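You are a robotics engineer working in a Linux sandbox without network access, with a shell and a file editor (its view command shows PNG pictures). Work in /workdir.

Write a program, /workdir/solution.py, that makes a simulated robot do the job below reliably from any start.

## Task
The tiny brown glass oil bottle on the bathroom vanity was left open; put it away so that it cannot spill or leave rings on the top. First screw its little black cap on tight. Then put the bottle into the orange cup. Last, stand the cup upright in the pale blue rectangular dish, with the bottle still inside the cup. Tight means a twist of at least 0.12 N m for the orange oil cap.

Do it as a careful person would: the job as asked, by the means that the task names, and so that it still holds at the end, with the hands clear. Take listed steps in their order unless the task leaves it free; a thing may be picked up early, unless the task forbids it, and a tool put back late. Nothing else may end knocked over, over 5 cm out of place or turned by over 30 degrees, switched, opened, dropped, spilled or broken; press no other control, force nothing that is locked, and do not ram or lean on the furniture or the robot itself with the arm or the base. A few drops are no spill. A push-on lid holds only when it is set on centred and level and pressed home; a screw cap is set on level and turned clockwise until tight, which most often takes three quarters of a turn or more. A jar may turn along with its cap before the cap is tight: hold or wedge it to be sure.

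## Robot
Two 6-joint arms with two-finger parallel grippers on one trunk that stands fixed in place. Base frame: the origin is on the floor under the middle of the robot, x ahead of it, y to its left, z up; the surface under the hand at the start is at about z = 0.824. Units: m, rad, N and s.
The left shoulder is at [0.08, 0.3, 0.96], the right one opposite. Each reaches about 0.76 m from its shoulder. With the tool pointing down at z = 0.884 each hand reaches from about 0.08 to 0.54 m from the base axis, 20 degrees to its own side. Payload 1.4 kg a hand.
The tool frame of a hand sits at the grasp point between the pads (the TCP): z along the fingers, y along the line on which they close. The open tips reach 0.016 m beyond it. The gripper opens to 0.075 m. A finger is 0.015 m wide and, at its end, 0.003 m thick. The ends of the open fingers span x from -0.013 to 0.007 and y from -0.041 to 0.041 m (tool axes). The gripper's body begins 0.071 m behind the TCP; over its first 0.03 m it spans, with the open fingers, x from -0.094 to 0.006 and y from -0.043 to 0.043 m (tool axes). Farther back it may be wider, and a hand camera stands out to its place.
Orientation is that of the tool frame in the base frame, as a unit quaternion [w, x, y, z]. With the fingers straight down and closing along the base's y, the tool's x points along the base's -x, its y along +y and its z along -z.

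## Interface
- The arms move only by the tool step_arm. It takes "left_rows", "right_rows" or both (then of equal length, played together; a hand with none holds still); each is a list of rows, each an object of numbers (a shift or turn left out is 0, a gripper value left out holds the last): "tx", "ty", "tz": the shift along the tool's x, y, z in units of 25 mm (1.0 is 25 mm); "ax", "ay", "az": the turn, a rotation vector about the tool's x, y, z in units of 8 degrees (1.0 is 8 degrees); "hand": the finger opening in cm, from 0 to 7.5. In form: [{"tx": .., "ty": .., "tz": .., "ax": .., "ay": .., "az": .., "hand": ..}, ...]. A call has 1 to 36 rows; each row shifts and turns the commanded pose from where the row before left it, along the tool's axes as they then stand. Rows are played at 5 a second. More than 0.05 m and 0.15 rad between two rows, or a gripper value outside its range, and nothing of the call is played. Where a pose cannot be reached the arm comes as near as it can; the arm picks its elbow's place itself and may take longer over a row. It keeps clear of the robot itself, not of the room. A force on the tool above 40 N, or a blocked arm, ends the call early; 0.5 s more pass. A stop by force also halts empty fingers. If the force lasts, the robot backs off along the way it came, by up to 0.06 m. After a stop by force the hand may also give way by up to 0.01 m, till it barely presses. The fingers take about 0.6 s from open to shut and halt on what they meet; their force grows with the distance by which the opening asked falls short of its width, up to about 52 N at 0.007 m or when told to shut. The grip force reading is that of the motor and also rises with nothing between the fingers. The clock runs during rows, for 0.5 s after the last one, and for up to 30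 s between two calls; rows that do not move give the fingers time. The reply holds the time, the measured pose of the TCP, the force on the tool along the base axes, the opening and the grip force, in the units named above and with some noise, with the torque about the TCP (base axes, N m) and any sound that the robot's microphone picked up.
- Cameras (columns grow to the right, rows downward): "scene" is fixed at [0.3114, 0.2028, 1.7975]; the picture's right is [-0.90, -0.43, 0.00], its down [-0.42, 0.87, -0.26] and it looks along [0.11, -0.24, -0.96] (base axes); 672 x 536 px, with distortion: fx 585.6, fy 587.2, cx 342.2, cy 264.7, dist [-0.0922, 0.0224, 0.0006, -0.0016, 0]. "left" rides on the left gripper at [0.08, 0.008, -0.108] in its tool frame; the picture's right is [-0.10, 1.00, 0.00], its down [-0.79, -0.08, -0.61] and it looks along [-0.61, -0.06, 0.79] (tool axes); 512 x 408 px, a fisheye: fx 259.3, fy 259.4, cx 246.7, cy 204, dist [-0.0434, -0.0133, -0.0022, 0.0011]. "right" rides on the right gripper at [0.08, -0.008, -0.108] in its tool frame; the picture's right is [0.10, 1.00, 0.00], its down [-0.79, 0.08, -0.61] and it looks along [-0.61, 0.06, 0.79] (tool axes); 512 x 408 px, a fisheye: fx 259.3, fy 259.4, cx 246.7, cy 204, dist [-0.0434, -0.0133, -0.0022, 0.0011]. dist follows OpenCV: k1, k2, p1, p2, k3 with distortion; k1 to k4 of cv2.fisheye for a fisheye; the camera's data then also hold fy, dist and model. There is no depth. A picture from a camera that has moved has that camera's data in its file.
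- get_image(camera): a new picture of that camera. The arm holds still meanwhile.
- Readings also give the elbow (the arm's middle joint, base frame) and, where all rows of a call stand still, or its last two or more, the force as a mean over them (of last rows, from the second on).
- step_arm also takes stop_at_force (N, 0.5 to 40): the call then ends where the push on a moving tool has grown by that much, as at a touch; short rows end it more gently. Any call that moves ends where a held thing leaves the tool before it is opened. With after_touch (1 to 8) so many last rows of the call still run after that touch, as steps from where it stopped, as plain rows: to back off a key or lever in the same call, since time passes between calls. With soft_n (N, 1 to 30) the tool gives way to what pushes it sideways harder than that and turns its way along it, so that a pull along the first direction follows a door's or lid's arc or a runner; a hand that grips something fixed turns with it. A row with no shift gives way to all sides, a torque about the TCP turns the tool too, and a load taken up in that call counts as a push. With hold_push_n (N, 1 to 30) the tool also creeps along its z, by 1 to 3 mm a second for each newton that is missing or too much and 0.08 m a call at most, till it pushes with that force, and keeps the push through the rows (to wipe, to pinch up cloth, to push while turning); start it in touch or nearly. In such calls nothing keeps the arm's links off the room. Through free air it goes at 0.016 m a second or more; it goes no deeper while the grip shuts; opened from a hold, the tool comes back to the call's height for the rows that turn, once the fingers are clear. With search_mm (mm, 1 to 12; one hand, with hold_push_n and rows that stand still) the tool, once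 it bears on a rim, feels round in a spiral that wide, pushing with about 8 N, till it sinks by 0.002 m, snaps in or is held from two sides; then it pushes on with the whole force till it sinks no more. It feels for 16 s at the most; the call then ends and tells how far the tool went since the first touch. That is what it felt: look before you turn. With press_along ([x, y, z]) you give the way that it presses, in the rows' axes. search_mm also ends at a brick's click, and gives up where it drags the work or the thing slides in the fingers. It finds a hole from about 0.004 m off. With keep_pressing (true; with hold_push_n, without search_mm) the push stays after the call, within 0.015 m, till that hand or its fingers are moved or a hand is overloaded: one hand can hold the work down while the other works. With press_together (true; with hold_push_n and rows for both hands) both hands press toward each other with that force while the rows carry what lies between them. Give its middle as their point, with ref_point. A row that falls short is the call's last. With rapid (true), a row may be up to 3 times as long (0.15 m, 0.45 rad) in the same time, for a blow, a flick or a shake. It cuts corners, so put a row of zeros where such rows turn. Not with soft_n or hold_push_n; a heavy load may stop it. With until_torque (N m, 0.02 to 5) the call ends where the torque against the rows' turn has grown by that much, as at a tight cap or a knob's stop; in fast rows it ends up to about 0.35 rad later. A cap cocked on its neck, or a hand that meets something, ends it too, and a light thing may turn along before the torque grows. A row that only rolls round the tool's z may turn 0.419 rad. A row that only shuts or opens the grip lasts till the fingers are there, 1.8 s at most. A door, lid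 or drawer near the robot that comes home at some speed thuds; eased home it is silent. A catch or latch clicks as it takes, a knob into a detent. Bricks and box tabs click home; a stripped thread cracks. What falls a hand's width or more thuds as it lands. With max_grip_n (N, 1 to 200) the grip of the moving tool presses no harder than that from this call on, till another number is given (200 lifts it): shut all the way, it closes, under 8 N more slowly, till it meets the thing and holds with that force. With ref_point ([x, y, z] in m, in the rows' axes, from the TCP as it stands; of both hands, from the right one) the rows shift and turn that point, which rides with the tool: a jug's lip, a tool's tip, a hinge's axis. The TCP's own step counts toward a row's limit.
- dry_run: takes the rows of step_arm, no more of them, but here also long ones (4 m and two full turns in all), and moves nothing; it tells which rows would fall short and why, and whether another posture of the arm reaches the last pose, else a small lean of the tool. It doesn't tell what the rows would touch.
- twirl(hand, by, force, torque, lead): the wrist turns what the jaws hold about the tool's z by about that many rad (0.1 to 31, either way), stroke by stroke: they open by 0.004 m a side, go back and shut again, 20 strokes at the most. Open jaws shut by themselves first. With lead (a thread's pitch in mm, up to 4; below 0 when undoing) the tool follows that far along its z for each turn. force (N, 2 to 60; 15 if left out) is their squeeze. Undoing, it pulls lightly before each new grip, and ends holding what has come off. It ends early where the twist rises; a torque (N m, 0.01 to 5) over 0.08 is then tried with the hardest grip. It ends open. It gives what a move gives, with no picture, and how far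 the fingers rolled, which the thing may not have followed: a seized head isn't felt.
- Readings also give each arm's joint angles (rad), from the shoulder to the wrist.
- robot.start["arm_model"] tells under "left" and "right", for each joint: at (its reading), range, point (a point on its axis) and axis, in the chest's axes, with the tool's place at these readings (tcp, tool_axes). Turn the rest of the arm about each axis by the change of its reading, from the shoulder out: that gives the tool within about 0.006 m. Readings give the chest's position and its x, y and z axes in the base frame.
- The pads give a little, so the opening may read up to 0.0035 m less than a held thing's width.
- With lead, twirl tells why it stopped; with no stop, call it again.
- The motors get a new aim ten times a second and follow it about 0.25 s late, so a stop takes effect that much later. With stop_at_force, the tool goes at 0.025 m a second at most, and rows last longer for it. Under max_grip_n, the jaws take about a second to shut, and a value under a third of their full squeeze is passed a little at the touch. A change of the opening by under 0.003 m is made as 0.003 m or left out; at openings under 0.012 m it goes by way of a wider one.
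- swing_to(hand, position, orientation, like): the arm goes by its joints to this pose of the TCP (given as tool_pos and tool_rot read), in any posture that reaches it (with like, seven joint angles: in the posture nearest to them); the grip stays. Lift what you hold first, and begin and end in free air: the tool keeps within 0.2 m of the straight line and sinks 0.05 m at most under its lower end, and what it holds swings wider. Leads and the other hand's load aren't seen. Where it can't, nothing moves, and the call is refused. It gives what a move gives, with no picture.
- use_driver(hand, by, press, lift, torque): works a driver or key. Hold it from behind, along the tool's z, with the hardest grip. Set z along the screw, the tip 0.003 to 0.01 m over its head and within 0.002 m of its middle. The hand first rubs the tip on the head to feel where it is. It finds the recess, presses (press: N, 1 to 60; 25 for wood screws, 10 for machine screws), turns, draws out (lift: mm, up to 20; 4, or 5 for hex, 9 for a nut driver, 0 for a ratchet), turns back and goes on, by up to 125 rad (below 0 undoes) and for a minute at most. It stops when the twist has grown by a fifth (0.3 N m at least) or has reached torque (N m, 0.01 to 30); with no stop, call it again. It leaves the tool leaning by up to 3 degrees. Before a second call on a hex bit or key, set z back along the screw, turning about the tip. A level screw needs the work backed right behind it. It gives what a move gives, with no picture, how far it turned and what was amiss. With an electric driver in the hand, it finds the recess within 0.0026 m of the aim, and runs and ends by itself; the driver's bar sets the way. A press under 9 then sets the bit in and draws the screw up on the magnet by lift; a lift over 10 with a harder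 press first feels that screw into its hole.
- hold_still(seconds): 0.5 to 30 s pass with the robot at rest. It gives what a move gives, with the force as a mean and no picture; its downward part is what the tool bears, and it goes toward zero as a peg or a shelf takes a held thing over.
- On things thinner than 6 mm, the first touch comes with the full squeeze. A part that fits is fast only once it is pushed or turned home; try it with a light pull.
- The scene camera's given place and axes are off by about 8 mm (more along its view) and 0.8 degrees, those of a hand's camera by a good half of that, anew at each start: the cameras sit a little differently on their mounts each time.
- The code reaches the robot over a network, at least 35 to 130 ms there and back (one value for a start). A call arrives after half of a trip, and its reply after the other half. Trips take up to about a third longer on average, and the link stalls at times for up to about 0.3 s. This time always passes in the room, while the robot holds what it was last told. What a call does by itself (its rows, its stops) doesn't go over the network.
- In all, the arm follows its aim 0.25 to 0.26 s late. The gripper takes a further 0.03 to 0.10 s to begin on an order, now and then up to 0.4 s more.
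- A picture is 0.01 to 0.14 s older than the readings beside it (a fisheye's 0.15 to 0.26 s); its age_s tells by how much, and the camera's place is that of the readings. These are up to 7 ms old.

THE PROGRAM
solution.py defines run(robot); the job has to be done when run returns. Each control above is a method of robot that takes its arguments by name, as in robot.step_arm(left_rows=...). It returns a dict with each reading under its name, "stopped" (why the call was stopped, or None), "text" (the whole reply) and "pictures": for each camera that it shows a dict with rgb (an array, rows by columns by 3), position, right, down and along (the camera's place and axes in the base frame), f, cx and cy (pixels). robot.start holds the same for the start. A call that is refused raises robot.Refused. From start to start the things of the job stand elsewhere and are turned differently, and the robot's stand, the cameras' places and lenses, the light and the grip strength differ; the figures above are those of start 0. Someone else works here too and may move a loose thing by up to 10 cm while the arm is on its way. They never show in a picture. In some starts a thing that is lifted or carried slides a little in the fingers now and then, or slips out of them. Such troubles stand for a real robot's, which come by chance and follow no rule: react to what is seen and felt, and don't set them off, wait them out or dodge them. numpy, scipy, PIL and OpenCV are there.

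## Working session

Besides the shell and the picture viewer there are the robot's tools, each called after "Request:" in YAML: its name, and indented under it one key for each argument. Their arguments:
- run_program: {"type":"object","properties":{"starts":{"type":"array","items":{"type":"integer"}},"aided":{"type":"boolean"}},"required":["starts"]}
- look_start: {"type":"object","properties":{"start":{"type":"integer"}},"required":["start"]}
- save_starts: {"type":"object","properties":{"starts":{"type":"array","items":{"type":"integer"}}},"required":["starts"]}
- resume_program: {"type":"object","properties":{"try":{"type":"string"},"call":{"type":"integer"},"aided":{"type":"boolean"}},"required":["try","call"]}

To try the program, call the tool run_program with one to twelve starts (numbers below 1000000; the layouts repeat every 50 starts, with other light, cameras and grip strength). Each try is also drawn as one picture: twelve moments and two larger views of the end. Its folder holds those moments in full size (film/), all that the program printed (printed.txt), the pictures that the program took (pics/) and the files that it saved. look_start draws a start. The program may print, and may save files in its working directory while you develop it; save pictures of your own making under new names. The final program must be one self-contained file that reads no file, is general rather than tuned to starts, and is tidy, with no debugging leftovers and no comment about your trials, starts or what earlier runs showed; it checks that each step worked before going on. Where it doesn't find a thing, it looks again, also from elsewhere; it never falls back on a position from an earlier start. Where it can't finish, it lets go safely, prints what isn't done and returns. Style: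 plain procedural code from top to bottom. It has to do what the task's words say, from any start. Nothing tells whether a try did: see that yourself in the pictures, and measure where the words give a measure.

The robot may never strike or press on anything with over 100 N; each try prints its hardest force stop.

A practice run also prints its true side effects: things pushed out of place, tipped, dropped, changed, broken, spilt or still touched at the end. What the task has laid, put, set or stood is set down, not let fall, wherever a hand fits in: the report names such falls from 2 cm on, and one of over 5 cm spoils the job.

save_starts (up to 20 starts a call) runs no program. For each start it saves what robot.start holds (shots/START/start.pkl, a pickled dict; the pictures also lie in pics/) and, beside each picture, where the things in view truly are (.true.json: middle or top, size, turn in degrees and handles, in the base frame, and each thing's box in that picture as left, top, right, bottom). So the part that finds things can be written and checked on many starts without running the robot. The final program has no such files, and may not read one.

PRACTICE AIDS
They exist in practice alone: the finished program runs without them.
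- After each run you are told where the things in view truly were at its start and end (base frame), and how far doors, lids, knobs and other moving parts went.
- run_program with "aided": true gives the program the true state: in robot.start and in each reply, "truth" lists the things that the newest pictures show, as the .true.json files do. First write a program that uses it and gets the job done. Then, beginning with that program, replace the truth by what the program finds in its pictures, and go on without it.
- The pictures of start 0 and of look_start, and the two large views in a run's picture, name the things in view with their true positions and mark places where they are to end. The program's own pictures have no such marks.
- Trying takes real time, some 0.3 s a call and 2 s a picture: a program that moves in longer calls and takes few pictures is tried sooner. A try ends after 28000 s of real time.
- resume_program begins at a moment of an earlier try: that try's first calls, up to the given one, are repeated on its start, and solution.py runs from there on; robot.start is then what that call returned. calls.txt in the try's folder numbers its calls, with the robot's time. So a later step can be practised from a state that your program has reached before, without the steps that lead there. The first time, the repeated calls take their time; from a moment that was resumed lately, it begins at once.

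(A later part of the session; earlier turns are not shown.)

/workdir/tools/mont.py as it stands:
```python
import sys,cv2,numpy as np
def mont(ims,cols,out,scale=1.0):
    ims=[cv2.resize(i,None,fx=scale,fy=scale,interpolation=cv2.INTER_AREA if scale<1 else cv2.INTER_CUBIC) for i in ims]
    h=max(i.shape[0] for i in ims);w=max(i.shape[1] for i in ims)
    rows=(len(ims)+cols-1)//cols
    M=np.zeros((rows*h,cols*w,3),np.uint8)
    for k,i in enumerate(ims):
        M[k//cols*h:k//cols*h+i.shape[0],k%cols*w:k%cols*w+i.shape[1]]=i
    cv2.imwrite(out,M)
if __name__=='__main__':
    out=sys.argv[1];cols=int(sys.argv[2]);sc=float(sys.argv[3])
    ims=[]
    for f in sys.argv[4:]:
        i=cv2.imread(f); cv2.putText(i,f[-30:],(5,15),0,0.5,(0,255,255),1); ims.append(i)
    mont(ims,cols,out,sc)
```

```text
truly, at the end (base frame, m): orange oil bottle middle [0.467, -0.094, 0.867], turned 132.0 degrees; orange cup middle [0.463, -0.087, 0.877], turned 18.0 degrees; soap dish middle [0.462, -0.082, 0.839], turned -78.0 degrees; coil hair tie middle [0.472, -0.394, 0.974], turned 35.0 degrees; fuchsia lipstick middle [0.449, -0.449, 0.995], turned -45.0 degrees; fuchsia lipstick cap middle [0.449, -0.449, 1.02], turned -45.0 degrees; hair dryer cord middle [0.503, -0.401, 0.927]; coil hair tie middle [0.464, -0.495, 0.974], turned -5.0 degrees; orange oil cap middle [0.467, -0.094, 0.896], turned -102.0 degrees; curling iron switch middle [0.535, -0.312, 0.866], slid to 0.0 (shut 0.0, open 0.012); glass ring dish middle [0.523, -0.445, 0.985], turned -45.0 degrees; hair dryer switch middle [0.271, -0.615, 1.021], slid to 0.0 (shut 0.0, open 0.018); curling iron middle [0.579, -0.355, 0.843], turned -45.0 degrees; black claw clip middle [0.515, -0.535, 0.989], turned -30.0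 degrees; black claw clip jaw middle [0.503, -0.554, 0.985], turned to -0.0 degrees (shut 0.0, open 45.0); hair dryer middle [0.249, -0.654, 1.005], turned -135.0 degrees
truly, parts that move: curling iron switch slides from 0 (shut) to 12 (open) mm: 0 at the start, 0 to 0 on the way, 0 at the end; toilet flush lever turns from 0 (shut) to 32 (open) degrees: -0 at the start, -0 to -0 on the way, -0 at the end; curling iron clamp turns from 0 (shut) to 20 (open) degrees: -0 at the start, -0 to -0 on the way, -0 at the end; black claw clip jaw turns from 0 (shut) to 45 (open) degrees: -0 at the start, -0 to -0 on the way, -0 at the end; sink stopper slides from 0 (shut) to 6 (open) mm: 0 at the start, 0 to 0 on the way, 0 at the end; water spray trigger turns from 0 (shut) to 22 (open) degrees: -0 at the start, -0 to -0 on the way, -0 at the end; cold sink handle turns from 0 (shut) to 70 (open) degrees: 0 at the start, 0 to 0 on the way, 0 at the end; beard wash pump slides from 0 (shut) to 14 (open) mm: -0 at the start, -0 to -0 on the way, -0 at the end
done: the capped bottle stands in the cup, and the cup in the dish

start 51: the program ran to its end; ended at 508 s after 276 calls; force stops 0; side effects: none; picture: runs/025_start51/film.png
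truly, at the start (base frame, m): orange oil bottle middle [0.352, -0.044, 0.858], turned 175.0 degrees; orange cup middle [0.521, 0.117, 0.872], turned 128.0 degrees; soap dish middle [0.445, -0.2, 0.839], turned 28.0 degrees; curling iron switch middle [0.429, -0.347, 0.866], slid to 0.0 (shut 0.0, open 0.012); curling iron middle [0.473, -0.391, 0.843], turned -45.0 degrees; water spray trigger middle [0.572, -0.31, 0.96], turned to -0.0 degrees (shut 0.0, open 22.0); hair dryer cord middle [0.397, -0.437, 0.927]; curling iron cord middle [0.489, -0.341, 0.719]; curling iron clamp middle [0.506, -0.424, 0.861], turned to -0.0 degrees (shut 0.0, open 20.0); water spray bottle middle [0.601, -0.327, 0.917], turned -120.0 degrees; orange oil cap middle [0.608, 0.17, 0.837], turned -45.0 degrees; glass ring dish middle [0.417, -0.481, 0.985], turned -45.0 degrees; beard wash bottle middle [0.681, -0.295, 0.899], turned -155.0 degrees; beard wash pump middle [0.678, -0.288, 0.997], slid to -0.0 (shut 0.0, open 0.014); toilet flush lever middle [0.404, -0.518, 0.728], turned to -0.0 degrees (shut 0.0, open 32.0); coil hair tie middle [0.468, -0.539, 0.974], turned -45.0 degrees
truly, at the end (base frame, m): orange oil bottle middle [0.453, -0.202, 0.867], turned 165.0 degrees; orange cup middle [0.449, -0.198, 0.877], turned 99.0 degrees; soap dish middle [0.445, -0.2, 0.839], turned 28.0 degrees; coil hair tie middle [0.366, -0.429, 0.974], turned 35.0 degrees; hair dryer cord middle [0.397, -0.437, 0.927]; fuchsia lipstick middle [0.343, -0.484, 0.995], turned -45.0 degrees; fuchsia lipstick cap middle [0.343, -0.484, 1.02], turned -45.0 degrees; curling iron switch middle [0.429, -0.347, 0.866], slid to 0.0 (shut 0.0, open 0.012); orange oil cap middle [0.453, -0.202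, 0.896], turned -80.0 degrees; glass ring dish middle [0.417, -0.481, 0.985], turned -45.0 degrees; coil hair tie middle [0.358, -0.53, 0.974], turned -5.0 degrees; curling iron middle [0.473, -0.391, 0.843], turned -45.0 degrees; curling iron clamp middle [0.506, -0.424, 0.861], turned to -0.0 degrees (shut 0.0, open 20.0); water spray trigger middle [0.572, -0.31, 0.96], turned to -0.0 degrees (shut 0.0, open 22.0); black claw clip middle [0.409, -0.57, 0.989], turned -30.0 degrees; coil hair tie middle [0.468, -0.539, 0.974], turned -45.0 degrees
truly, parts that move: curling iron switch slides from 0 (shut) to 12 (open) mm: 0 at the start, 0 to 0 on the way, 0 at the end; water spray trigger turns from 0 (shut) to 22 (open) degrees: -0 at the start, -0 to -0 on the way, -0 at the end; curling iron clamp turns from 0 (shut) to 20 (open) degrees: -0 at the start, -0 to -0 on the way, -0 at the end; beard wash pump slides from 0 (shut) to 14 (open) mm: -0 at the start, -0 to -0 on the way, -0 at the end; toilet flush lever turns from 0 (shut) to 32 (open) degrees: -0 at the start, -0 to -0 on the way, -0 at the end; sink stopper slides from 0 (shut) to 6 (open) mm: 0 at the start, 0 to 0 on the way, 0 at the end; black claw clip jaw turns from 0 (shut) to 45 (open) degrees: -0 at the start, -0 to -0 on the way, -0 at the end; cold sink handle turns from 0 (shut) to 70 (open) degrees: 0 at the start, 0 to 0 on the way, 0 at the end
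trouble: the bottle cannot be held where it stands
done: the capped bottle stands in the cup, and the cup in the dish

start 52: the program ran to its end; ended at 477 s after 244 calls; force stops 0; side effects: none; picture: runs/025_start52/film.png
truly, at the start (base frame, m): orange oil bottle middle [0.482, 0.067, 0.858], turned -41.0 degrees; orange cup middle [0.588, 0.168, 0.872], turned -129.0 degrees; soap dish middle [0.414, -0.088, 0.839], turned -136.0 degrees; curling iron middle [0.508, -0.355, 0.843], turned -45.0 degrees; hair dryer cord middle [0.432, -0.401, 0.927]; coil hair tie middle [0.401, -0.394, 0.974], turned 35.0 degrees; curling iron clamp middle [0.542, -0.389, 0.861], turned to -0.0 degrees (shut 0.0, open 20.0); curling iron cord middle [0.525, -0.306, 0.719]; water spray trigger middle [0.607, -0.275, 0.96], turned to -0.0 degrees (shut 0.0, open 22.0); fuchsia lipstick middle [0.378, -0.449, 0.995], turned -45.0 degrees; glass ring dish middle [0.453, -0.445, 0.985], turned -45.0 degrees; water spray bottle middle [0.636, -0.291, 0.917], turned -120.0 degrees; fuchsia lipstick cap middle [0.378, -0.449, 1.02], turned -45.0 degrees; orange oil cap middle [0.643, 0.205, 0.837], turned -45.0 degrees; coil hair tie middle [0.393, -0.495, 0.974], turned -5.0 degrees; toilet flush lever middle [0.439, -0.482, 0.728], turned to -0.0 degrees (shut 0.0, open 32.0)
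truly, at the end (base frame, m): orange oil bottle middle [0.422, -0.099, 0.867], turned -64.0 degrees; orange cup middle [0.415, -0.091, 0.877], turned -162.0 degrees; soap dish middle [0.414, -0.088, 0.839], turned -136.0 degrees; coil hair tie middle [0.401, -0.394, 0.974], turned 35.0 degrees; fuchsia lipstick middle [0.378, -0.449, 0.995], turned -45.0 degrees; fuchsia lipstick cap middle [0.378, -0.449, 1.02], turned -45.0 degrees; hair dryer cord middle [0.432, -0.401, 0.927]; curling iron switch middle [0.465, -0.312, 0.866], slid to 0.0 (shut 0.0, open 0.012); coil hair tie middle [0.393, -0.495, 0.974], turned -5.0 degrees; glass ring dish middle [0.453, -0.445, 0.985], turned -45.0 degrees; orange oil cap middle [0.422, -0.099, 0.896], turned -113.0 degrees; curling iron middle [0.508, -0.355, 0.843], turned -45.0 degrees; black claw clip middle [0.444, -0.535, 0.989], turned -30.0 degrees; black claw clip jaw middle [0.433, -0.554, 0.985], turned to -0.0 degrees (shut 0.0, open 45.0); curling iron clamp middle [0.542, -0.389, 0.861], turned to -0.0 degrees (shut 0.0, open 20.0); coil hair tie middle [0.503, -0.503, 0.974], turned -45.0 degrees
truly, parts that move: curling iron clamp turns from 0 (shut) to 20 (open) degrees: -0 at the start, -0 to -0 on the way, -0 at the end; water spray trigger turns from 0 (shut) to 22 (open) degrees: -0 at the start, -0 to -0 on the way, -0 at the end; toilet flush lever turns from 0 (shut) to 32 (open) degrees: -0 at the start, -0 to -0 on the way, -0 at the end; curling iron switch slides from 0 (shut) to 12 (open) mm: 0 at the start, 0 to 0 on the way, 0 at the end; sink stopper slides from 0 (shut) to 6 (open) mm: 0 at the start, 0 to 0 on the way, 0 at the end; black claw clip jaw turns from 0 (shut) to 45 (open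) degrees: -0 at the start, -0 to -0 on the way, -0 at the end; cold sink handle turns from 0 (shut) to 70 (open) degrees: 0 at the start, 0 to 0 on the way, 0 at the end; beard wash pump slides from 0 (shut) to 14 (open) mm: -0 at the start, -0 to -0 on the way, -0 at the end
done: the capped bottle stands in the cup, and the cup in the dish

start 55: the program ran to its end; ended at 483 s after 253 calls; force stops 0; side effects: none; picture: runs/025_start55/film.png
truly, at the start (base frame, m): orange oil bottle middle [0.444, -0.065, 0.858], turned -31.0 degrees; orange cup middle [0.568, 0.161, 0.872], turned -103.0 degrees; soap dish middle [0.489, -0.187, 0.839], turned -56.0 degrees; curling iron middle [0.508, -0.355, 0.843], turned -45.0 degrees; hair dryer cord middle [0.432, -0.401, 0.927]; coil hair tie middle [0.401, -0.394, 0.974], turned 35.0 degrees; curling iron clamp middle [0.542, -0.389, 0.861], turned to -0.0 degrees (shut 0.0, open 20.0); curling iron cord middle [0.525, -0.306, 0.719]; water spray trigger middle [0.607, -0.275, 0.96], turned to -0.0 degrees (shut 0.0, open 22.0); fuchsia lipstick middle [0.378, -0.449, 0.995], turned -45.0 degrees; glass ring dish middle [0.453, -0.445, 0.985], turned -45.0 degrees; water spray bottle middle [0.636, -0.291, 0.917], turned -120.0 degrees; fuchsia lipstick cap middle [0.378, -0.449, 1.02], turned -45.0 degrees; orange oil cap middle [0.643, 0.205, 0.837], turned -45.0 degrees; toilet flush lever middle [0.439, -0.482, 0.728], turned to -0.0 degrees (shut 0.0, open 32.0); coil hair tie middle [0.503, -0.503, 0.974], turned -45.0 degrees
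truly, at the end (base frame, m): orange oil bottle middle [0.497, -0.196, 0.867], turned -35.0 degrees; orange cup middle [0.492, -0.191, 0.877], turned -132.0 degrees; soap dish middle [0.489, -0.187, 0.839], turned -56.0 degrees; coil hair tie middle [0.401, -0.394, 0.974], turned 35.0 degrees; fuchsia lipstick middle [0.378, -0.449, 0.995], turned -45.0 degrees; fuchsia lipstick cap middle [0.378, -0.449, 1.02], turned -45.0 degrees; hair dryer cord middle [0.432, -0.401, 0.927]; curling iron switch middle [0.465, -0.312, 0.866], slid to 0.0 (shut 0.0, open 0.012); coil hair tie middle [0.393, -0.495, 0.974], turned -5.0 degrees; glass ring dish middle [0.453, -0.445, 0.985], turned -45.0 degrees; orange oil cap middle [0.497, -0.196, 0.896], turned -105.0 degrees; curling iron middle [0.508, -0.355, 0.843], turned -45.0 degrees; black claw clip middle [0.444, -0.535, 0.989], turned -30.0 degrees; black claw clip jaw middle [0.433, -0.554, 0.985], turned to -0.0 degrees (shut 0.0, open 45.0); curling iron clamp middle [0.542, -0.389, 0.861], turned to -0.0 degrees (shut 0.0, open 20.0); coil hair tie middle [0.503, -0.503, 0.974], turned -45.0 degrees
truly, parts that move: curling iron clamp turns from 0 (shut) to 20 (open) degrees: -0 at the start, -0 to -0 on the way, -0 at the end; water spray trigger turns from 0 (shut) to 22 (open) degrees: -0 at the start, -0 to -0 on the way, -0 at the end; toilet flush lever turns from 0 (shut) to 32 (open) degrees: -0 at the start, -0 to -0 on the way, -0 at the end; curling iron switch slides from 0 (shut) to 12 (open) mm: 0 at the start, 0 to 0 on the way, 0 at the end; sink stopper slides from 0 (shut) to 6 (open) mm: 0 at the start, 0 to 0 on the way, 0 at the end; black claw clip jaw turns from 0 (shut) to 45 (open)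 degrees: -0 at the start, -0 to -0 on the way, -0 at the end; beard wash pump slides from 0 (shut) to 14 (open) mm: -0 at the start, -0 to -0 on the way, -0 at the end; cold sink handle turns from 0 (shut) to 70 (open) degrees: 0 at the start, 0 to 0 on the way, 0 at the end
done: the capped bottle stands in the cup, and the cup in the dish

start 56: the program ran to its end; ended at 526 s after 289 calls; force stops 0; side effects: none; picture: runs/025_start56/film.png
truly, at the start (base frame, m): orange oil bottle middle [0.479, -0.008, 0.858], turned -96.0 degrees; orange cup middle [0.583, 0.16, 0.872], turned -162.0 degrees; soap dish middle [0.464, -0.147, 0.839], turned 108.0 degrees; curling iron switch middle [0.465, -0.312, 0.866], slid to 0.0 (shut 0.0, open 0.012); curling iron middle [0.508, -0.355, 0.843], turned -45.0 degrees; hair dryer cord middle [0.432, -0.401, 0.927]; coil hair tie middle [0.401, -0.394, 0.974], turned 35.0 degrees; curling iron clamp middle [0.542, -0.389, 0.861], turned to -0.0 degrees (shut 0.0, open 20.0); curling iron cord middle [0.525, -0.306, 0.719]; water spray trigger middle [0.607, -0.275, 0.96], turned to -0.0 degrees (shut 0.0, open 22.0); fuchsia lipstick middle [0.378, -0.449, 0.995], turned -45.0 degrees; glass ring dish middle [0.453, -0.445, 0.985], turned -45.0 degrees; water spray bottle middle [0.636, -0.291, 0.917], turned -120.0 degrees; fuchsia lipstick cap middle [0.378, -0.449, 1.02], turned -45.0 degrees; orange oil cap middle [0.643, 0.205, 0.837], turned -45.0 degrees; coil hair tie middle [0.393, -0.495, 0.974], turned -5.0 degrees
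truly, at the end (base frame, m): orange oil bottle middle [0.47, -0.149, 0.867], turned -92.0 degrees; orange cup middle [0.465, -0.146, 0.877], turned 169.0 degrees; soap dish middle [0.464, -0.147, 0.839], turned 108.0 degrees; coil hair tie middle [0.401, -0.394, 0.974], turned 35.0 degrees; fuchsia lipstick middle [0.378, -0.449, 0.995], turned -45.0 degrees; fuchsia lipstick cap middle [0.378, -0.449, 1.02], turned -45.0 degrees; hair dryer cord middle [0.432, -0.401, 0.927]; curling iron switch middle [0.465, -0.312, 0.866], slid to 0.0 (shut 0.0, open 0.012); coil hair tie middle [0.393, -0.495, 0.974], turned -5.0 degrees; glass ring dish middle [0.453, -0.445, 0.985], turned -45.0 degrees; orange oil cap middle [0.47, -0.149, 0.896], turned -71.0 degrees; curling iron middle [0.508, -0.355, 0.843], turned -45.0 degrees; black claw clip middle [0.444, -0.535, 0.989], turned -30.0 degrees; hair dryer switch middle [0.2, -0.615, 1.021], slid to 0.0 (shut 0.0, open 0.018); black claw clip jaw middle [0.433, -0.554, 0.985], turned to -0.0 degrees (shut 0.0, open 45.0); coil hair tie middle [0.503, -0.503, 0.974], turned -45.0 degrees
truly, parts that move: curling iron switch slides from 0 (shut) to 12 (open) mm: 0 at the start, 0 to 0 on the way, 0 at the end; curling iron clamp turns from 0 (shut) to 20 (open) degrees: -0 at the start, -0 to -0 on the way, -0 at the end; water spray trigger turns from 0 (shut) to 22 (open) degrees: -0 at the start, -0 to -0 on the way, -0 at the end; toilet flush lever turns from 0 (shut) to 32 (open) degrees: -0 at the start, -0 to -0 on the way, -0 at the end; black claw clip jaw turns from 0 (shut) to 45 (open) degrees: -0 at the start, -0 to -0 on the way, -0 at the end; sink stopper slides from 0 (shut) to 6 (open) mm: 0 at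 the start, 0 to 0 on the way, 0 at the end; beard wash pump slides from 0 (shut) to 14 (open) mm: -0 at the start, -0 to -0 on the way, -0 at the end; cold sink handle turns from 0 (shut) to 70 (open) degrees: 0 at the start, 0 to 0 on the way, 0 at the end
trouble: the left hand was stopped on its way (stopped in row 8 (left hand): the held thing left the tool; the commanded pose is now the measured one)
trouble: the left hand was stopped on its way (stopped in row 7 (left hand): the held thing left the tool; the commanded pose is now the measured one)
done: the capped bottle stands in the cup, and the cup in the dish

start 58: the program ran to its end; ended at 506 s after 265 calls; force stops 0; side effects: none; picture: runs/025_start58/film.png
truly, at the start (base frame, m): orange oil bottle middle [0.426, 0.025, 0.858], turned -172.0 degrees; orange cup middle [0.588, 0.168, 0.872], turned -145.0 degrees; soap dish middle [0.428, -0.125, 0.839], turned -19.0 degrees; curling iron middle [0.508, -0.355, 0.843], turned -45.0 degrees; hair dryer cord middle [0.432, -0.401, 0.927]; coil hair tie middle [0.401, -0.394, 0.974], turned 35.0 degrees; curling iron clamp middle [0.542, -0.389, 0.861], turned to -0.0 degrees (shut 0.0, open 20.0); curling iron cord middle [0.525, -0.306, 0.719]; water spray trigger middle [0.607, -0.275, 0.96], turned to -0.0 degrees (shut 0.0, open 22.0); fuchsia lipstick middle [0.378, -0.449, 0.995], turned -45.0 degrees; glass ring dish middle [0.453, -0.445, 0.985], turned -45.0 degrees; water spray bottle middle [0.636, -0.291, 0.917], turned -120.0 degrees; fuchsia lipstick cap middle [0.378, -0.449, 1.02], turned -45.0 degrees; orange oil cap middle [0.643, 0.205, 0.837], turned -45.0 degrees; coil hair tie middle [0.393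, -0.495, 0.974], turned -5.0 degrees; toilet flush lever middle [0.439, -0.482, 0.728], turned to -0.0 degrees (shut 0.0, open 32.0)
truly, at the end (base frame, m): orange oil bottle middle [0.435, -0.132, 0.867], turned 176.0 degrees; orange cup middle [0.431, -0.127, 0.877], turned -179.0 degrees; soap dish middle [0.428, -0.125, 0.839], turned -19.0 degrees; coil hair tie middle [0.401, -0.394, 0.974], turned 35.0 degrees; fuchsia lipstick middle [0.378, -0.449, 0.995], turned -45.0 degrees; fuchsia lipstick cap middle [0.378, -0.449, 1.02], turned -45.0 degrees; hair dryer cord middle [0.432, -0.401, 0.927]; curling iron switch middle [0.465, -0.312, 0.866], slid to 0.0 (shut 0.0, open 0.012); orange oil cap middle [0.435, -0.132, 0.896], turned -122.0 degrees; coil hair tie middle [0.393, -0.495, 0.974], turned -5.0 degrees; glass ring dish middle [0.453, -0.445, 0.985], turned -45.0 degrees; curling iron middle [0.508, -0.355, 0.843], turned -45.0 degrees; black claw clip middle [0.444, -0.535, 0.989], turned -30.0 degrees; black claw clip jaw middle [0.433, -0.554, 0.985], turned to -0.0 degrees (shut 0.0, open 45.0); curling iron clamp middle [0.542, -0.389, 0.861], turned to -0.0 degrees (shut 0.0, open 20.0); coil hair tie middle [0.503, -0.503, 0.974], turned -45.0 degrees
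truly, parts that move: curling iron clamp turns from 0 (shut) to 20 (open) degrees: -0 at the start, -0 to -0 on the way, -0 at the end; water spray trigger turns from 0 (shut) to 22 (open) degrees: -0 at the start, -0 to -0 on the way, -0 at the end; toilet flush lever turns from 0 (shut) to 32 (open) degrees: -0 at the start, -0 to -0 on the way, -0 at the end; curling iron switch slides from 0 (shut) to 12 (open) mm: 0 at the start, 0 to 0 on the way, 0 at the end; sink stopper slides from 0 (shut) to 6 (open) mm: 0 at the start, 0 to 0 on the way, 0 at the end; black claw clip jaw turns from 0 (shut) to 45 (open) degrees: -0 at the start, -0 to -0 on the way, -0 at the end; beard wash pump slides from 0 (shut) to 14 (open) mm: -0 at the start, -0 to -0 on the way, -0 at the end; cold sink handle turns from 0 (shut) to 70 (open) degrees: 0 at the start, 0 to 0 on the way, 0 at the end
done: the capped bottle stands in the cup, and the cup in the dish

start 62: the program ran to its end; ended at 424 s after 222 calls; force stops 0; side effects: none; picture: runs/025_start62/film.png
truly, at the start (base frame, m): orange oil bottle middle [0.388, -0.002, 0.858], turned 43.0 degrees; orange cup middle [0.503, 0.081, 0.872], turned -47.0 degrees; soap dish middle [0.45, -0.136, 0.839], turned 46.0 degrees; curling iron middle [0.508, -0.355, 0.843], turned -45.0 degrees; hair dryer cord middle [0.432, -0.401, 0.927]; coil hair tie middle [0.401, -0.394, 0.974], turned 35.0 degrees; curling iron clamp middle [0.542, -0.389, 0.861], turned to -0.0 degrees (shut 0.0, open 20.0); curling iron cord middle [0.525, -0.306, 0.719]; water spray trigger middle [0.607, -0.275, 0.96], turned to -0.0 degrees (shut 0.0, open 22.0); glass ring dish middle [0.453, -0.445, 0.985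], turned -45.0 degrees; water spray bottle middle [0.636, -0.291, 0.917], turned -120.0 degrees; orange oil cap middle [0.643, 0.205, 0.837], turned -45.0 degrees; toilet flush lever middle [0.439, -0.482, 0.728], turned to -0.0 degrees (shut 0.0, open 32.0); coil hair tie middle [0.503, -0.503, 0.974], turned -45.0 degrees; beard wash bottle middle [0.716, -0.26, 0.899], turned -155.0 degrees; beard wash pump middle [0.713, -0.253, 0.997], slid to -0.0 (shut 0.0, open 0.014)
truly, at the end (base frame, m): orange oil bottle middle [0.455, -0.14, 0.867], turned 41.0 degrees; orange cup middle [0.454, -0.14, 0.877], turned -67.0 degrees; soap dish middle [0.45, -0.136, 0.839], turned 46.0 degrees; coil hair tie middle [0.401, -0.394, 0.974], turned 35.0 degrees; fuchsia lipstick middle [0.378, -0.449, 0.995], turned -45.0 degrees; fuchsia lipstick cap middle [0.378, -0.449, 1.02], turned -45.0 degrees; hair dryer cord middle [0.432, -0.401, 0.927]; curling iron switch middle [0.465, -0.312, 0.866], slid to 0.0 (shut 0.0, open 0.012); coil hair tie middle [0.393, -0.495, 0.974], turned -5.0 degrees; glass ring dish middle [0.453, -0.445, 0.985], turned -45.0 degrees; orange oil cap middle [0.455, -0.14, 0.896], turned -142.0 degrees; curling iron middle [0.508, -0.355, 0.843], turned -45.0 degrees; black claw clip middle [0.444, -0.535, 0.989], turned -30.0 degrees; black claw clip jaw middle [0.433, -0.554, 0.985], turned to -0.0 degrees (shut 0.0, open 45.0); curling iron clamp middle [0.542, -0.389, 0.861], turned to -0.0 degrees (shut 0.0, open 20.0); coil hair tie middle [0.503, -0.503, 0.974], turned -45.0 degrees
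truly, parts that move: curling iron clamp turns from 0 (shut) to 20 (open) degrees: -0 at the start, -0 to -0 on the way, -0 at the end; water spray trigger turns from 0 (shut) to 22 (open) degrees: -0 at the start, -0 to -0 on the way, -0 at the end; toilet flush lever turns from 0 (shut) to 32 (open) degrees: -0 at the start, -0 to -0 on the way, -0 at the end; beard wash pump slides from 0 (shut) to 14 (open) mm: -0 at the start, -0 to -0 on the way, -0 at the end; curling iron switch slides from 0 (shut) to 12 (open) mm: 0 at the start, 0 to 0 on the way, 0 at the end; sink stopper slides from 0 (shut) to 6 (open) mm: 0 at the start, 0 to 0 on the way, 0 at the end; black claw clip jaw turns from 0 (shut) to 45 (open) degrees: -0 at the start, -0 to -0 on the way, -0 at the end; cold sink handle turns from 0 (shut) to 70 (open) degrees: 0 at the start, 0 to 0 on the way, 0 at the end
done: the capped bottle stands in the cup, and the cup in the dish

start 63: the program ran to its end; ended at 431 s after 221 calls; force stops 0; side effects: none; picture: runs/025_start63/film.png
truly, at the start (base frame, m): orange oil bottle middle [0.435, 0.052, 0.858], turned 103.0 degrees; orange cup middle [0.506, 0.083, 0.872], turned 40.0 degrees; soap dish middle [0.453, -0.141, 0.839], turned -53.0 degrees; curling iron middle [0.508, -0.355, 0.843], turned -45.0 degrees; hair dryer cord middle [0.432, -0.401, 0.927]; coil hair tie middle [0.401, -0.394, 0.974], turned 35.0 degrees; curling iron clamp middle [0.542, -0.389, 0.861], turned to -0.0 degrees (shut 0.0, open 20.0); curling iron cord middle [0.525, -0.306, 0.719]; water spray trigger middle [0.607, -0.275, 0.96], turned to -0.0 degrees (shut 0.0, open 22.0); fuchsia lipstick middle [0.378, -0.449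, 0.995], turned -45.0 degrees; glass ring dish middle [0.453, -0.445, 0.985], turned -45.0 degrees; water spray bottle middle [0.636, -0.291, 0.917], turned -120.0 degrees; fuchsia lipstick cap middle [0.378, -0.449, 1.02], turned -45.0 degrees; orange oil cap middle [0.643, 0.205, 0.837], turned -45.0 degrees; toilet flush lever middle [0.439, -0.482, 0.728], turned to -0.0 degrees (shut 0.0, open 32.0); coil hair tie middle [0.503, -0.503, 0.974], turned -45.0 degrees
truly, at the end (base frame, m): orange oil bottle middle [0.461, -0.15, 0.867], turned 104.0 degrees; orange cup middle [0.455, -0.143, 0.877], turned 21.0 degrees; soap dish middle [0.453, -0.141, 0.839], turned -53.0 degrees; coil hair tie middle [0.401, -0.394, 0.974], turned 35.0 degrees; fuchsia lipstick middle [0.378, -0.449, 0.995], turned -45.0 degrees; fuchsia lipstick cap middle [0.378, -0.449, 1.02], turned -45.0 degrees; hair dryer cord middle [0.432, -0.401, 0.927]; curling iron switch middle [0.465, -0.312, 0.866], slid to 0.0 (shut 0.0, open 0.012); coil hair tie middle [0.393, -0.495, 0.974], turned -5.0 degrees; glass ring dish middle [0.453, -0.445, 0.985], turned -45.0 degrees; orange oil cap middle [0.461, -0.15, 0.896], turned -121.0 degrees; curling iron middle [0.508, -0.355, 0.843], turned -45.0 degrees; black claw clip middle [0.444, -0.535, 0.989], turned -30.0 degrees; black claw clip jaw middle [0.433, -0.554, 0.985], turned to -0.0 degrees (shut 0.0, open 45.0); curling iron clamp middle [0.542, -0.389, 0.861], turned to -0.0 degrees (shut 0.0, open 20.0); coil hair tie middle [0.503, -0.503, 0.974], turned -45.0 degrees
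truly, parts that move: curling iron clamp turns from 0 (shut) to 20 (open) degrees: -0 at the start, -0 to -0 on the way, -0 at the end; water spray trigger turns from 0 (shut) to 22 (open) degrees: -0 at the start, -0 to -0 on the way, -0 at the end; toilet flush lever turns from 0 (shut) to 32 (open) degrees: -0 at the start, -0 to -0 on the way, -0 at the end; curling iron switch slides from 0 (shut) to 12 (open) mm: 0 at the start, 0 to 0 on the way, 0 at the end; sink stopper slides from 0 (shut) to 6 (open) mm: 0 at the start, 0 to 0 on the way, 0 at the end; black claw clip jaw turns from 0 (shut) to 45 (open) degrees: -0 at the start, -0 to -0 on the way, -0 at the end; hair dryer switch slides from 0 (shut) to 18 (open) mm: 0 at the start, 0 to 0 on the way, 0 at the end; beard wash pump slides from 0 (shut) to 14 (open) mm: -0 at the start, -0 to -0 on the way, -0 at the end
done: the capped bottle stands in the cup, and the cup in the dish

start 64: the program ran to its end; ended at 1295 s after 827 calls; force stops 0; side effects: water sprayer was pushed out of place; picture: runs/025_start64/film.png
truly, at the start (base frame, m): orange oil bottle middle [0.474, -0.062, 0.858], turned 163.0 degrees; orange cup middle [0.526, 0.054, 0.872], turned 54.0 degrees; soap dish middle [0.524, -0.223, 0.839], turned -65.0 degrees; curling iron switch middle [0.5, -0.347, 0.866], slid to 0.0 (shut 0.0, open 0.012); coil hair tie middle [0.436, -0.429, 0.974], turned 35.0 degrees; hair dryer cord middle [0.467, -0.437, 0.927]; fuchsia lipstick middle [0.414, -0.484, 0.995], turned -45.0 degrees; fuchsia lipstick cap middle [0.414, -0.484, 1.02], turned -45.0 degrees; curling iron middle [0.543, -0.391, 0.843], turned -45.0 degrees; glass ring dish middle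 [0.488, -0.481, 0.985], turned -45.0 degrees; coil hair tie middle [0.429, -0.53, 0.974], turned -5.0 degrees; curling iron clamp middle [0.577, -0.424, 0.861], turned to -0.0 degrees (shut 0.0, open 20.0); curling iron cord middle [0.56, -0.341, 0.719]; orange oil cap middle [0.679, 0.17, 0.837], turned -45.0 degrees; toilet flush lever middle [0.474, -0.518, 0.728], turned to -0.0 degrees (shut 0.0, open 32.0); coil hair tie middle [0.539, -0.539, 0.974], turned -45.0 degrees
truly, at the end (base frame, m): orange oil bottle middle [0.539, 0.044, 0.862], turned 176.0 degrees; orange cup middle [0.529, 0.048, 0.872], turned 53.0 degrees; soap dish middle [0.524, -0.223, 0.839], turned -65.0 degrees; coil hair tie middle [0.436, -0.429, 0.974], turned 35.0 degrees; fuchsia lipstick middle [0.414, -0.484, 0.995], turned -45.0 degrees; fuchsia lipstick cap middle [0.414, -0.484, 1.02], turned -45.0 degrees; hair dryer cord middle [0.467, -0.437, 0.927]; curling iron switch middle [0.5, -0.347, 0.866], slid to 0.0 (shut 0.0, open 0.012); coil hair tie middle [0.429, -0.53, 0.974], turned -5.0 degrees; glass ring dish middle [0.488, -0.481, 0.985], turned -45.0 degrees; curling iron middle [0.543, -0.391, 0.843], turned -45.0 degrees; orange oil cap middle [0.539, 0.044, 0.891], turned -123.0 degrees; black claw clip middle [0.479, -0.57, 0.989], turned -30.0 degrees; curling iron clamp middle [0.577, -0.424, 0.861], turned to -0.0 degrees (shut 0.0, open 20.0); black claw clip jaw middle [0.468, -0.59, 0.985], turned to -0.0 degrees (shut 0.0, open 45.0); coil hair tie middle [0.539, -0.539, 0.974], turned -45.0 degrees
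truly, parts that move: curling iron switch slides from 0 (shut) to 12 (open) mm: 0 at the start, 0 to 0 on the way, 0 at the end; curling iron clamp turns from 0 (shut) to 20 (open) degrees: -0 at the start, -0 to -0 on the way, -0 at the end; toilet flush lever turns from 0 (shut) to 32 (open) degrees: -0 at the start, -0 to -0 on the way, -0 at the end; water spray trigger turns from 0 (shut) to 22 (open) degrees: -0 at the start, -0 to -0 on the way, -0 at the end; sink stopper slides from 0 (shut) to 6 (open) mm: 0 at the start, 0 to 0 on the way, 0 at the end; black claw clip jaw turns from 0 (shut) to 45 (open) degrees: -0 at the start, -0 to -0 on the way, -0 at the end; hair dryer switch slides from 0 (shut) to 18 (open) mm: 0 at the start, 0 to 0 on the way, 0 at the end; beard wash pump slides from 0 (shut) to 14 (open) mm: -0 at the start, -0 to -0 on the way, -0 at the end
trouble: the dish is not under the cup
trouble: the dish is not under the cup
trouble: the dish is not under the cup
trouble: the dish is not under the cup
trouble: the dish is not under the cup
trouble: the dish is not under the cup
trouble: the dish is not under the cup
trouble: the dish is not under the cup
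trouble: the dish is not under the cup
trouble: the dish is not under the cup
not done: cup in dish
```

```bash
cd /workdir; grep -n "put_cup_in_dish" runs/025_start64/dev.txt | head -3; awk '/put_cup_in_dish/{f++} f==1' runs/025_start64/dev.txt | cut -c1-210 | head -60
```

```text
124:> put_cup_in_dish [] call 233 t=473
167:> put_cup_in_dish [] call 292 t=558
206:> put_cup_in_dish [] call 353 t=639
> put_cup_in_dish [] call 233 t=473
> locate ['cup'] call 233 t=473
 pic41 scene cup:0.75/1.00 |   cup[-1.5 -7.3 -0.4]t0/0 0.1s
> grasp ['right', 'cup', 0.641, 0.785] call 236 t=476
 pic42 right fingers:1.00/1.00 cup:0.92/1.00 |   cup[-1.6 -7.6 -0.4]t0/0 0.1s
 pic43 scene cup:0.72/0.89 |   cup[-1.6 -7.6 -0.4]t0/0 0.1s
 pic44 right fingers:0.99/1.00 cup:0.77/1.00 |   cup[-1.7 -7.8 -0.4]t0/0 0.1s
 pic45 right fingers:0.97/0.87 cup:0.76/0.89 |   cup[-1.9 -8.1 -0.4]t0/0 0.1s
    right p [523.55  44.92 897.76] lag [-0.26 -0.18 -0.78  0.03 -0.05  0.04] F [-0.5, 0.0, -0.3] T [0.06, -0.03, -0.01] w 0.0657 13.7
  T  501.3 cap[534, 48, 891]y-121t0 bottle[534, 48, 863]y177t0 cup[526, 53, 872]y54t0
> carry ['right', [0.475, -0.037, 0.829], 0.012] call 251 t=501
 pic46 right fingers:0.99/0.69 cup:0.75/0.76 |   cup[-2.  -7.9  1. ]t2/1 0.1s
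 pic47 right fingers:1.00/0.67 cup:0.77/0.76 |   cup[-2.9 -7.6  2.2]t2/1 0.1s
 pic48 scene  |   cup[-2.9 -7.6  2.2]t2/1 0.0s
> carry ['right', [0.576, -0.342, 0.836], 0.036, ['dish']] call 258 t=506
 pic49 right fingers:1.00/0.67 cup:0.98/0.76 |   cup[-3.4 -8.   2.3]t2/1 0.1s
   !! 262 step_arm ['the right forearm leant on something, up to 8 N']
   !! 263 step_arm ['the right forearm leant on something, up to 7 N']
 pic50 right fingers:0.91/0.67 cup:0.89/0.76 |   cup[ -7.7 -11.9  -1.3]t1/0 0.1s
 pic51 scene  |   cup[ -7.7 -11.9  -1.3]t1/0 0.0s
> carry ['right', [0.633, -0.285, 0.836], 0.036, ['dish']] call 265 t=516
   !! 266 step_arm ['the right forearm leant on something, up to 6 N']
 pic52 right fingers:0.91/0.67 cup:0.90/0.76 |   cup[ -7.5 -11.9  -1.4]t1/0 0.1s
   !! 268 step_arm ['the right forearm leant on something, up to 8 N']
 pic53 right fingers:0.92/0.64 cup:0.95/0.75 |   cup[ -7.6 -12.7  -1.5]t4/5 0.1s
 pic54 scene  |   cup[ -7.6 -12.7  -1.5]t4/5 0.0s
> carry ['right', [0.509, -0.227, 0.836], 0.036, ['dish']] call 271 t=520
 pic55 right fingers:0.91/0.67 cup:0.93/0.76 |   cup[ -6.3 -12.7  -2.3]t6/5 0.1s
 pic56 right fingers:0.79/0.67 cup:0.89/0.76 |   cup[ -5.3 -10.3   1.2]t2/1 0.1s
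trouble: the dish is not under the cup
> let_go ['left'] call 276 t=526
> let_go ['right'] call 276 t=526
> set_down ['right', [array([0.52, 0.05, 0.83])]] call 277 t=527
> carry ['right', [0.524, 0.046, 0.829], 0.032] call 277 t=527
 pic57 right fingers:0.78/0.67 cup:0.92/0.76 |   cup[ -4.5 -10.3   1. ]t2/1 0.1s
 pic58 right fingers:1.00/0.67 cup:0.98/0.76 |   cup[ -1.8 -10.2   0.5]t1/1 0.1s
> lower ['right', [0.524, 0.046, 0.829]] call 283 t=535
    right p [524.19  45.49 898.42] lag [ 0.11  0.15 -2.35 -0.06  0.04 -0.04] F [-2.8, -2.2, -1.2] T [0.05, -0.03, 0.03] w 0.0657 12.9
  T  546.9 cap[534, 49, 891]y-121t1 bottle[534, 49, 863]y177t1 cup[525, 54, 872]y54t1
> release ['right'] call 287 t=547
  T  550.6 cap[534, 49, 891]y-121t0 bottle[534, 49, 862]y177t0 cup[526, 54, 872]y54t0
> let_go ['left'] call 292 t=558
> let_go ['right'] call 292 t=558
```

View /workdir/runs/025_start64/film.png

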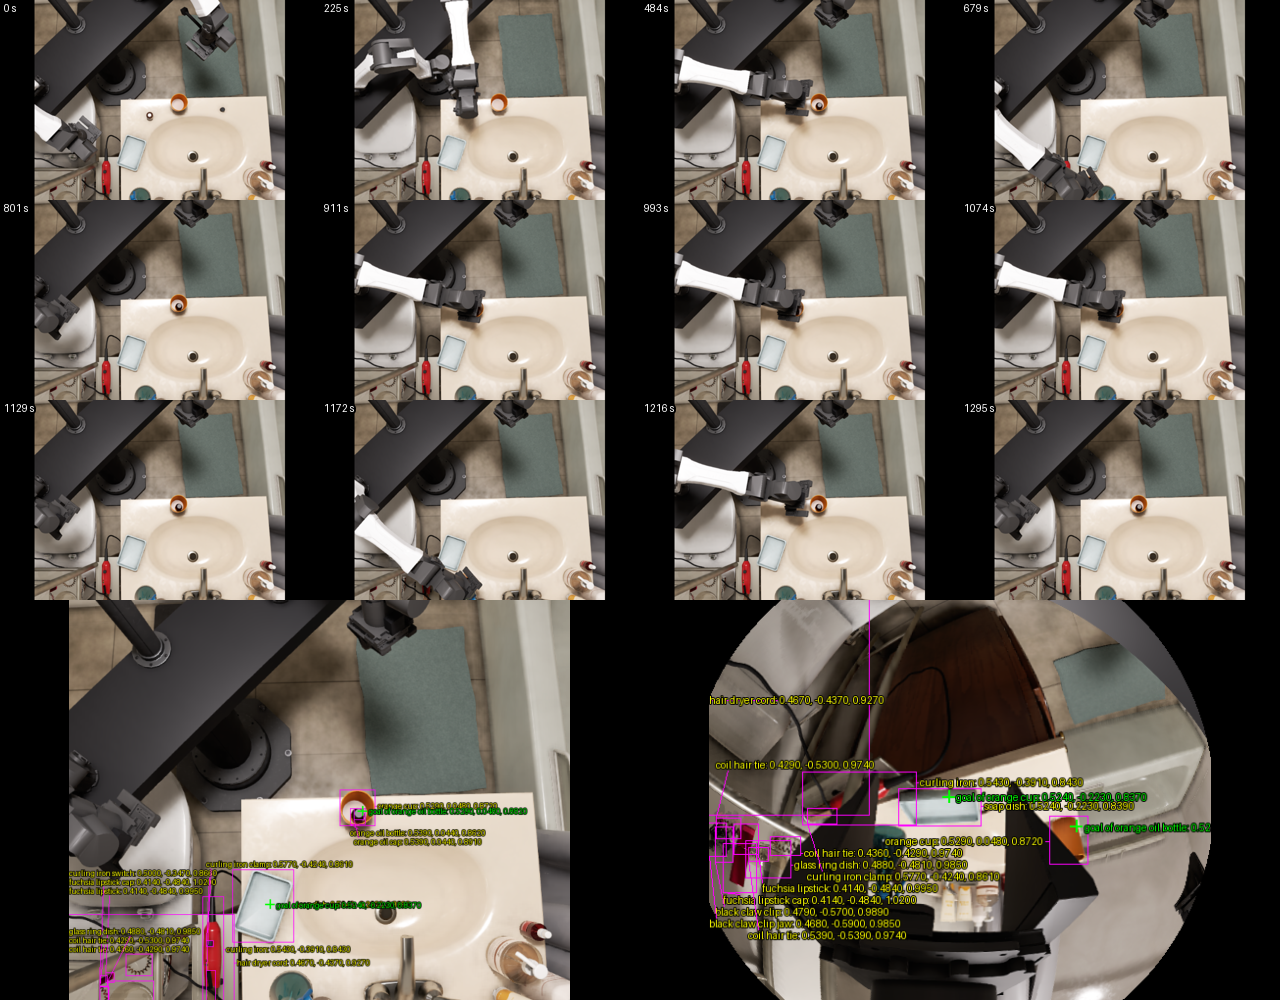

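```bash
cd /workdir && python3 tools/mont.py /tmp/m.png 3 0.4 runs/025_start64/o041.jpg runs/025_start64/o048.jpg runs/025_start64/o051.jpg; cat tools/replay.py; grep -n "trouble\|!!" -B3 -A2 runs/025_start56/dev.txt | cut -c1-200 | head -60
```

```text
"""python tools/replay.py RUN [solution.py] : feeds the logged replies of a run to a program (calls must come in the same order)."""
import pickle,sys,os
class Replay:
    class Refused(Exception): pass
    def __init__(s,run): s.log=pickle.load(open(f'/workdir/runs/{run}/log.pkl','rb')); s.start=s.log[0][2]; s.i=0
    def __getattr__(s,name):
        def f(**k):
            s.i+=1
            if s.i>=len(s.log): raise SystemExit('log ended')
            assert s.log[s.i][0]==name,(s.i,name,s.log[s.i][0]); return s.log[s.i][2]
        return f
if __name__=='__main__':
    src=open(sys.argv[2] if len(sys.argv)>2 else f'/workdir/runs/{sys.argv[1]}/solution.py').read()
    os.makedirs('/tmp/rp',exist_ok=True); os.chdir('/tmp/rp'); g={}; exec(src,g); g['run'](Replay(sys.argv[1]))
77-> twist_cap [1.047, 0.15] call 136 t=266
78-     twist False turned 321 cap y-27.0 t0 [0.446, 0.028, 0.888] bottle y-89.0 t0 [0.446, 0.028, 0.859] [0.09] [-0.05]
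79-> twist_cap [1.047, 0.15] call 141 t=281
80:   !! 142 step_arm ['stopped in row 14 (left hand): the torque grew by the amount asked; the commanded pose is now the measured one']
81-     twist True turned 321 cap y-58.0 t0 [0.446, 0.027, 0.887] bottle y-89.0 t0 [0.447, 0.027, 0.859] [-0.04] [0.08]
82-> twist_cap [1.047, 0.25] call 146 t=295
83:   !! 147 step_arm ['stopped in row 12 (left hand): the torque grew by the amount asked; the commanded pose is now the measured one']
84-     twist True turned 321 cap y-69.0 t0 [0.447, 0.026, 0.887] bottle y-90.0 t0 [0.447, 0.025, 0.859] [-0.08] [0.04]
85-> twist_cap [1.047, 0.25] call 152 t=311
86:   !! 153 step_arm ['stopped in row 3 (left hand): the torque grew by the amount asked; the commanded pose is now the measured one']
87-     twist True turned 321 cap y-70.0 t0 [0.447, 0.024, 0.887] bottle y-91.0 t0 [0.447, 0.024, 0.859] [0.05] [-0.04]
88-> release ['right'] call 156 t=318
--
101-  T  349.6 cap[447, 23, 887]y-70t1 bottle[447, 24, 859]y-91t1 cup[580, 159, 872]y-159t0
102-> carry ['left', [0.537, 0.095, 0.829], 0.012] call 177 t=350
103- pic34 left fingers:0.76/0.87 cup:0.94/1.00 bottle:0.58/0.67 |  bottle[ 9.7 -5.4  0.4]t1/1 cup[14.1 -7.7 -0.3]t0/0 0.2s
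104:   !! 181 step_arm ['stopped in row 8 (left hand): the held thing left the tool; the commanded pose is now the measured one']
105:trouble: the left hand was stopped on its way (stopped in row 8 (left hand): the held thing left the tool; the commanded pose is now the measured one)
106-> let_go ['left'] call 181 t=354
107-> let_go ['right'] call 185 t=362
--
123-  T  388.1 cap[475, 61, 887]y-63t0 bottle[475, 61, 859]y-83t0 cup[580, 159, 872]y-159t0
124-> carry ['left', [0.535, 0.098, 0.829], 0.012] call 202 t=388
125- pic41 left fingers:0.75/0.86 cup:0.90/1.00 bottle:0.60/0.66 |  bottle[11.1 -6.   0.2]t2/2 cup[14.2 -8.  -0.4]t0/0 0.2s
126:   !! 206 step_arm ['stopped in row 7 (left hand): the held thing left the tool; the commanded pose is now the measured one']
127:trouble: the left hand was stopped on its way (stopped in row 7 (left hand): the held thing left the tool; the commanded pose is now the measured one)
128-> let_go ['left'] call 206 t=392
129-> let_go ['right'] call 210 t=400
```

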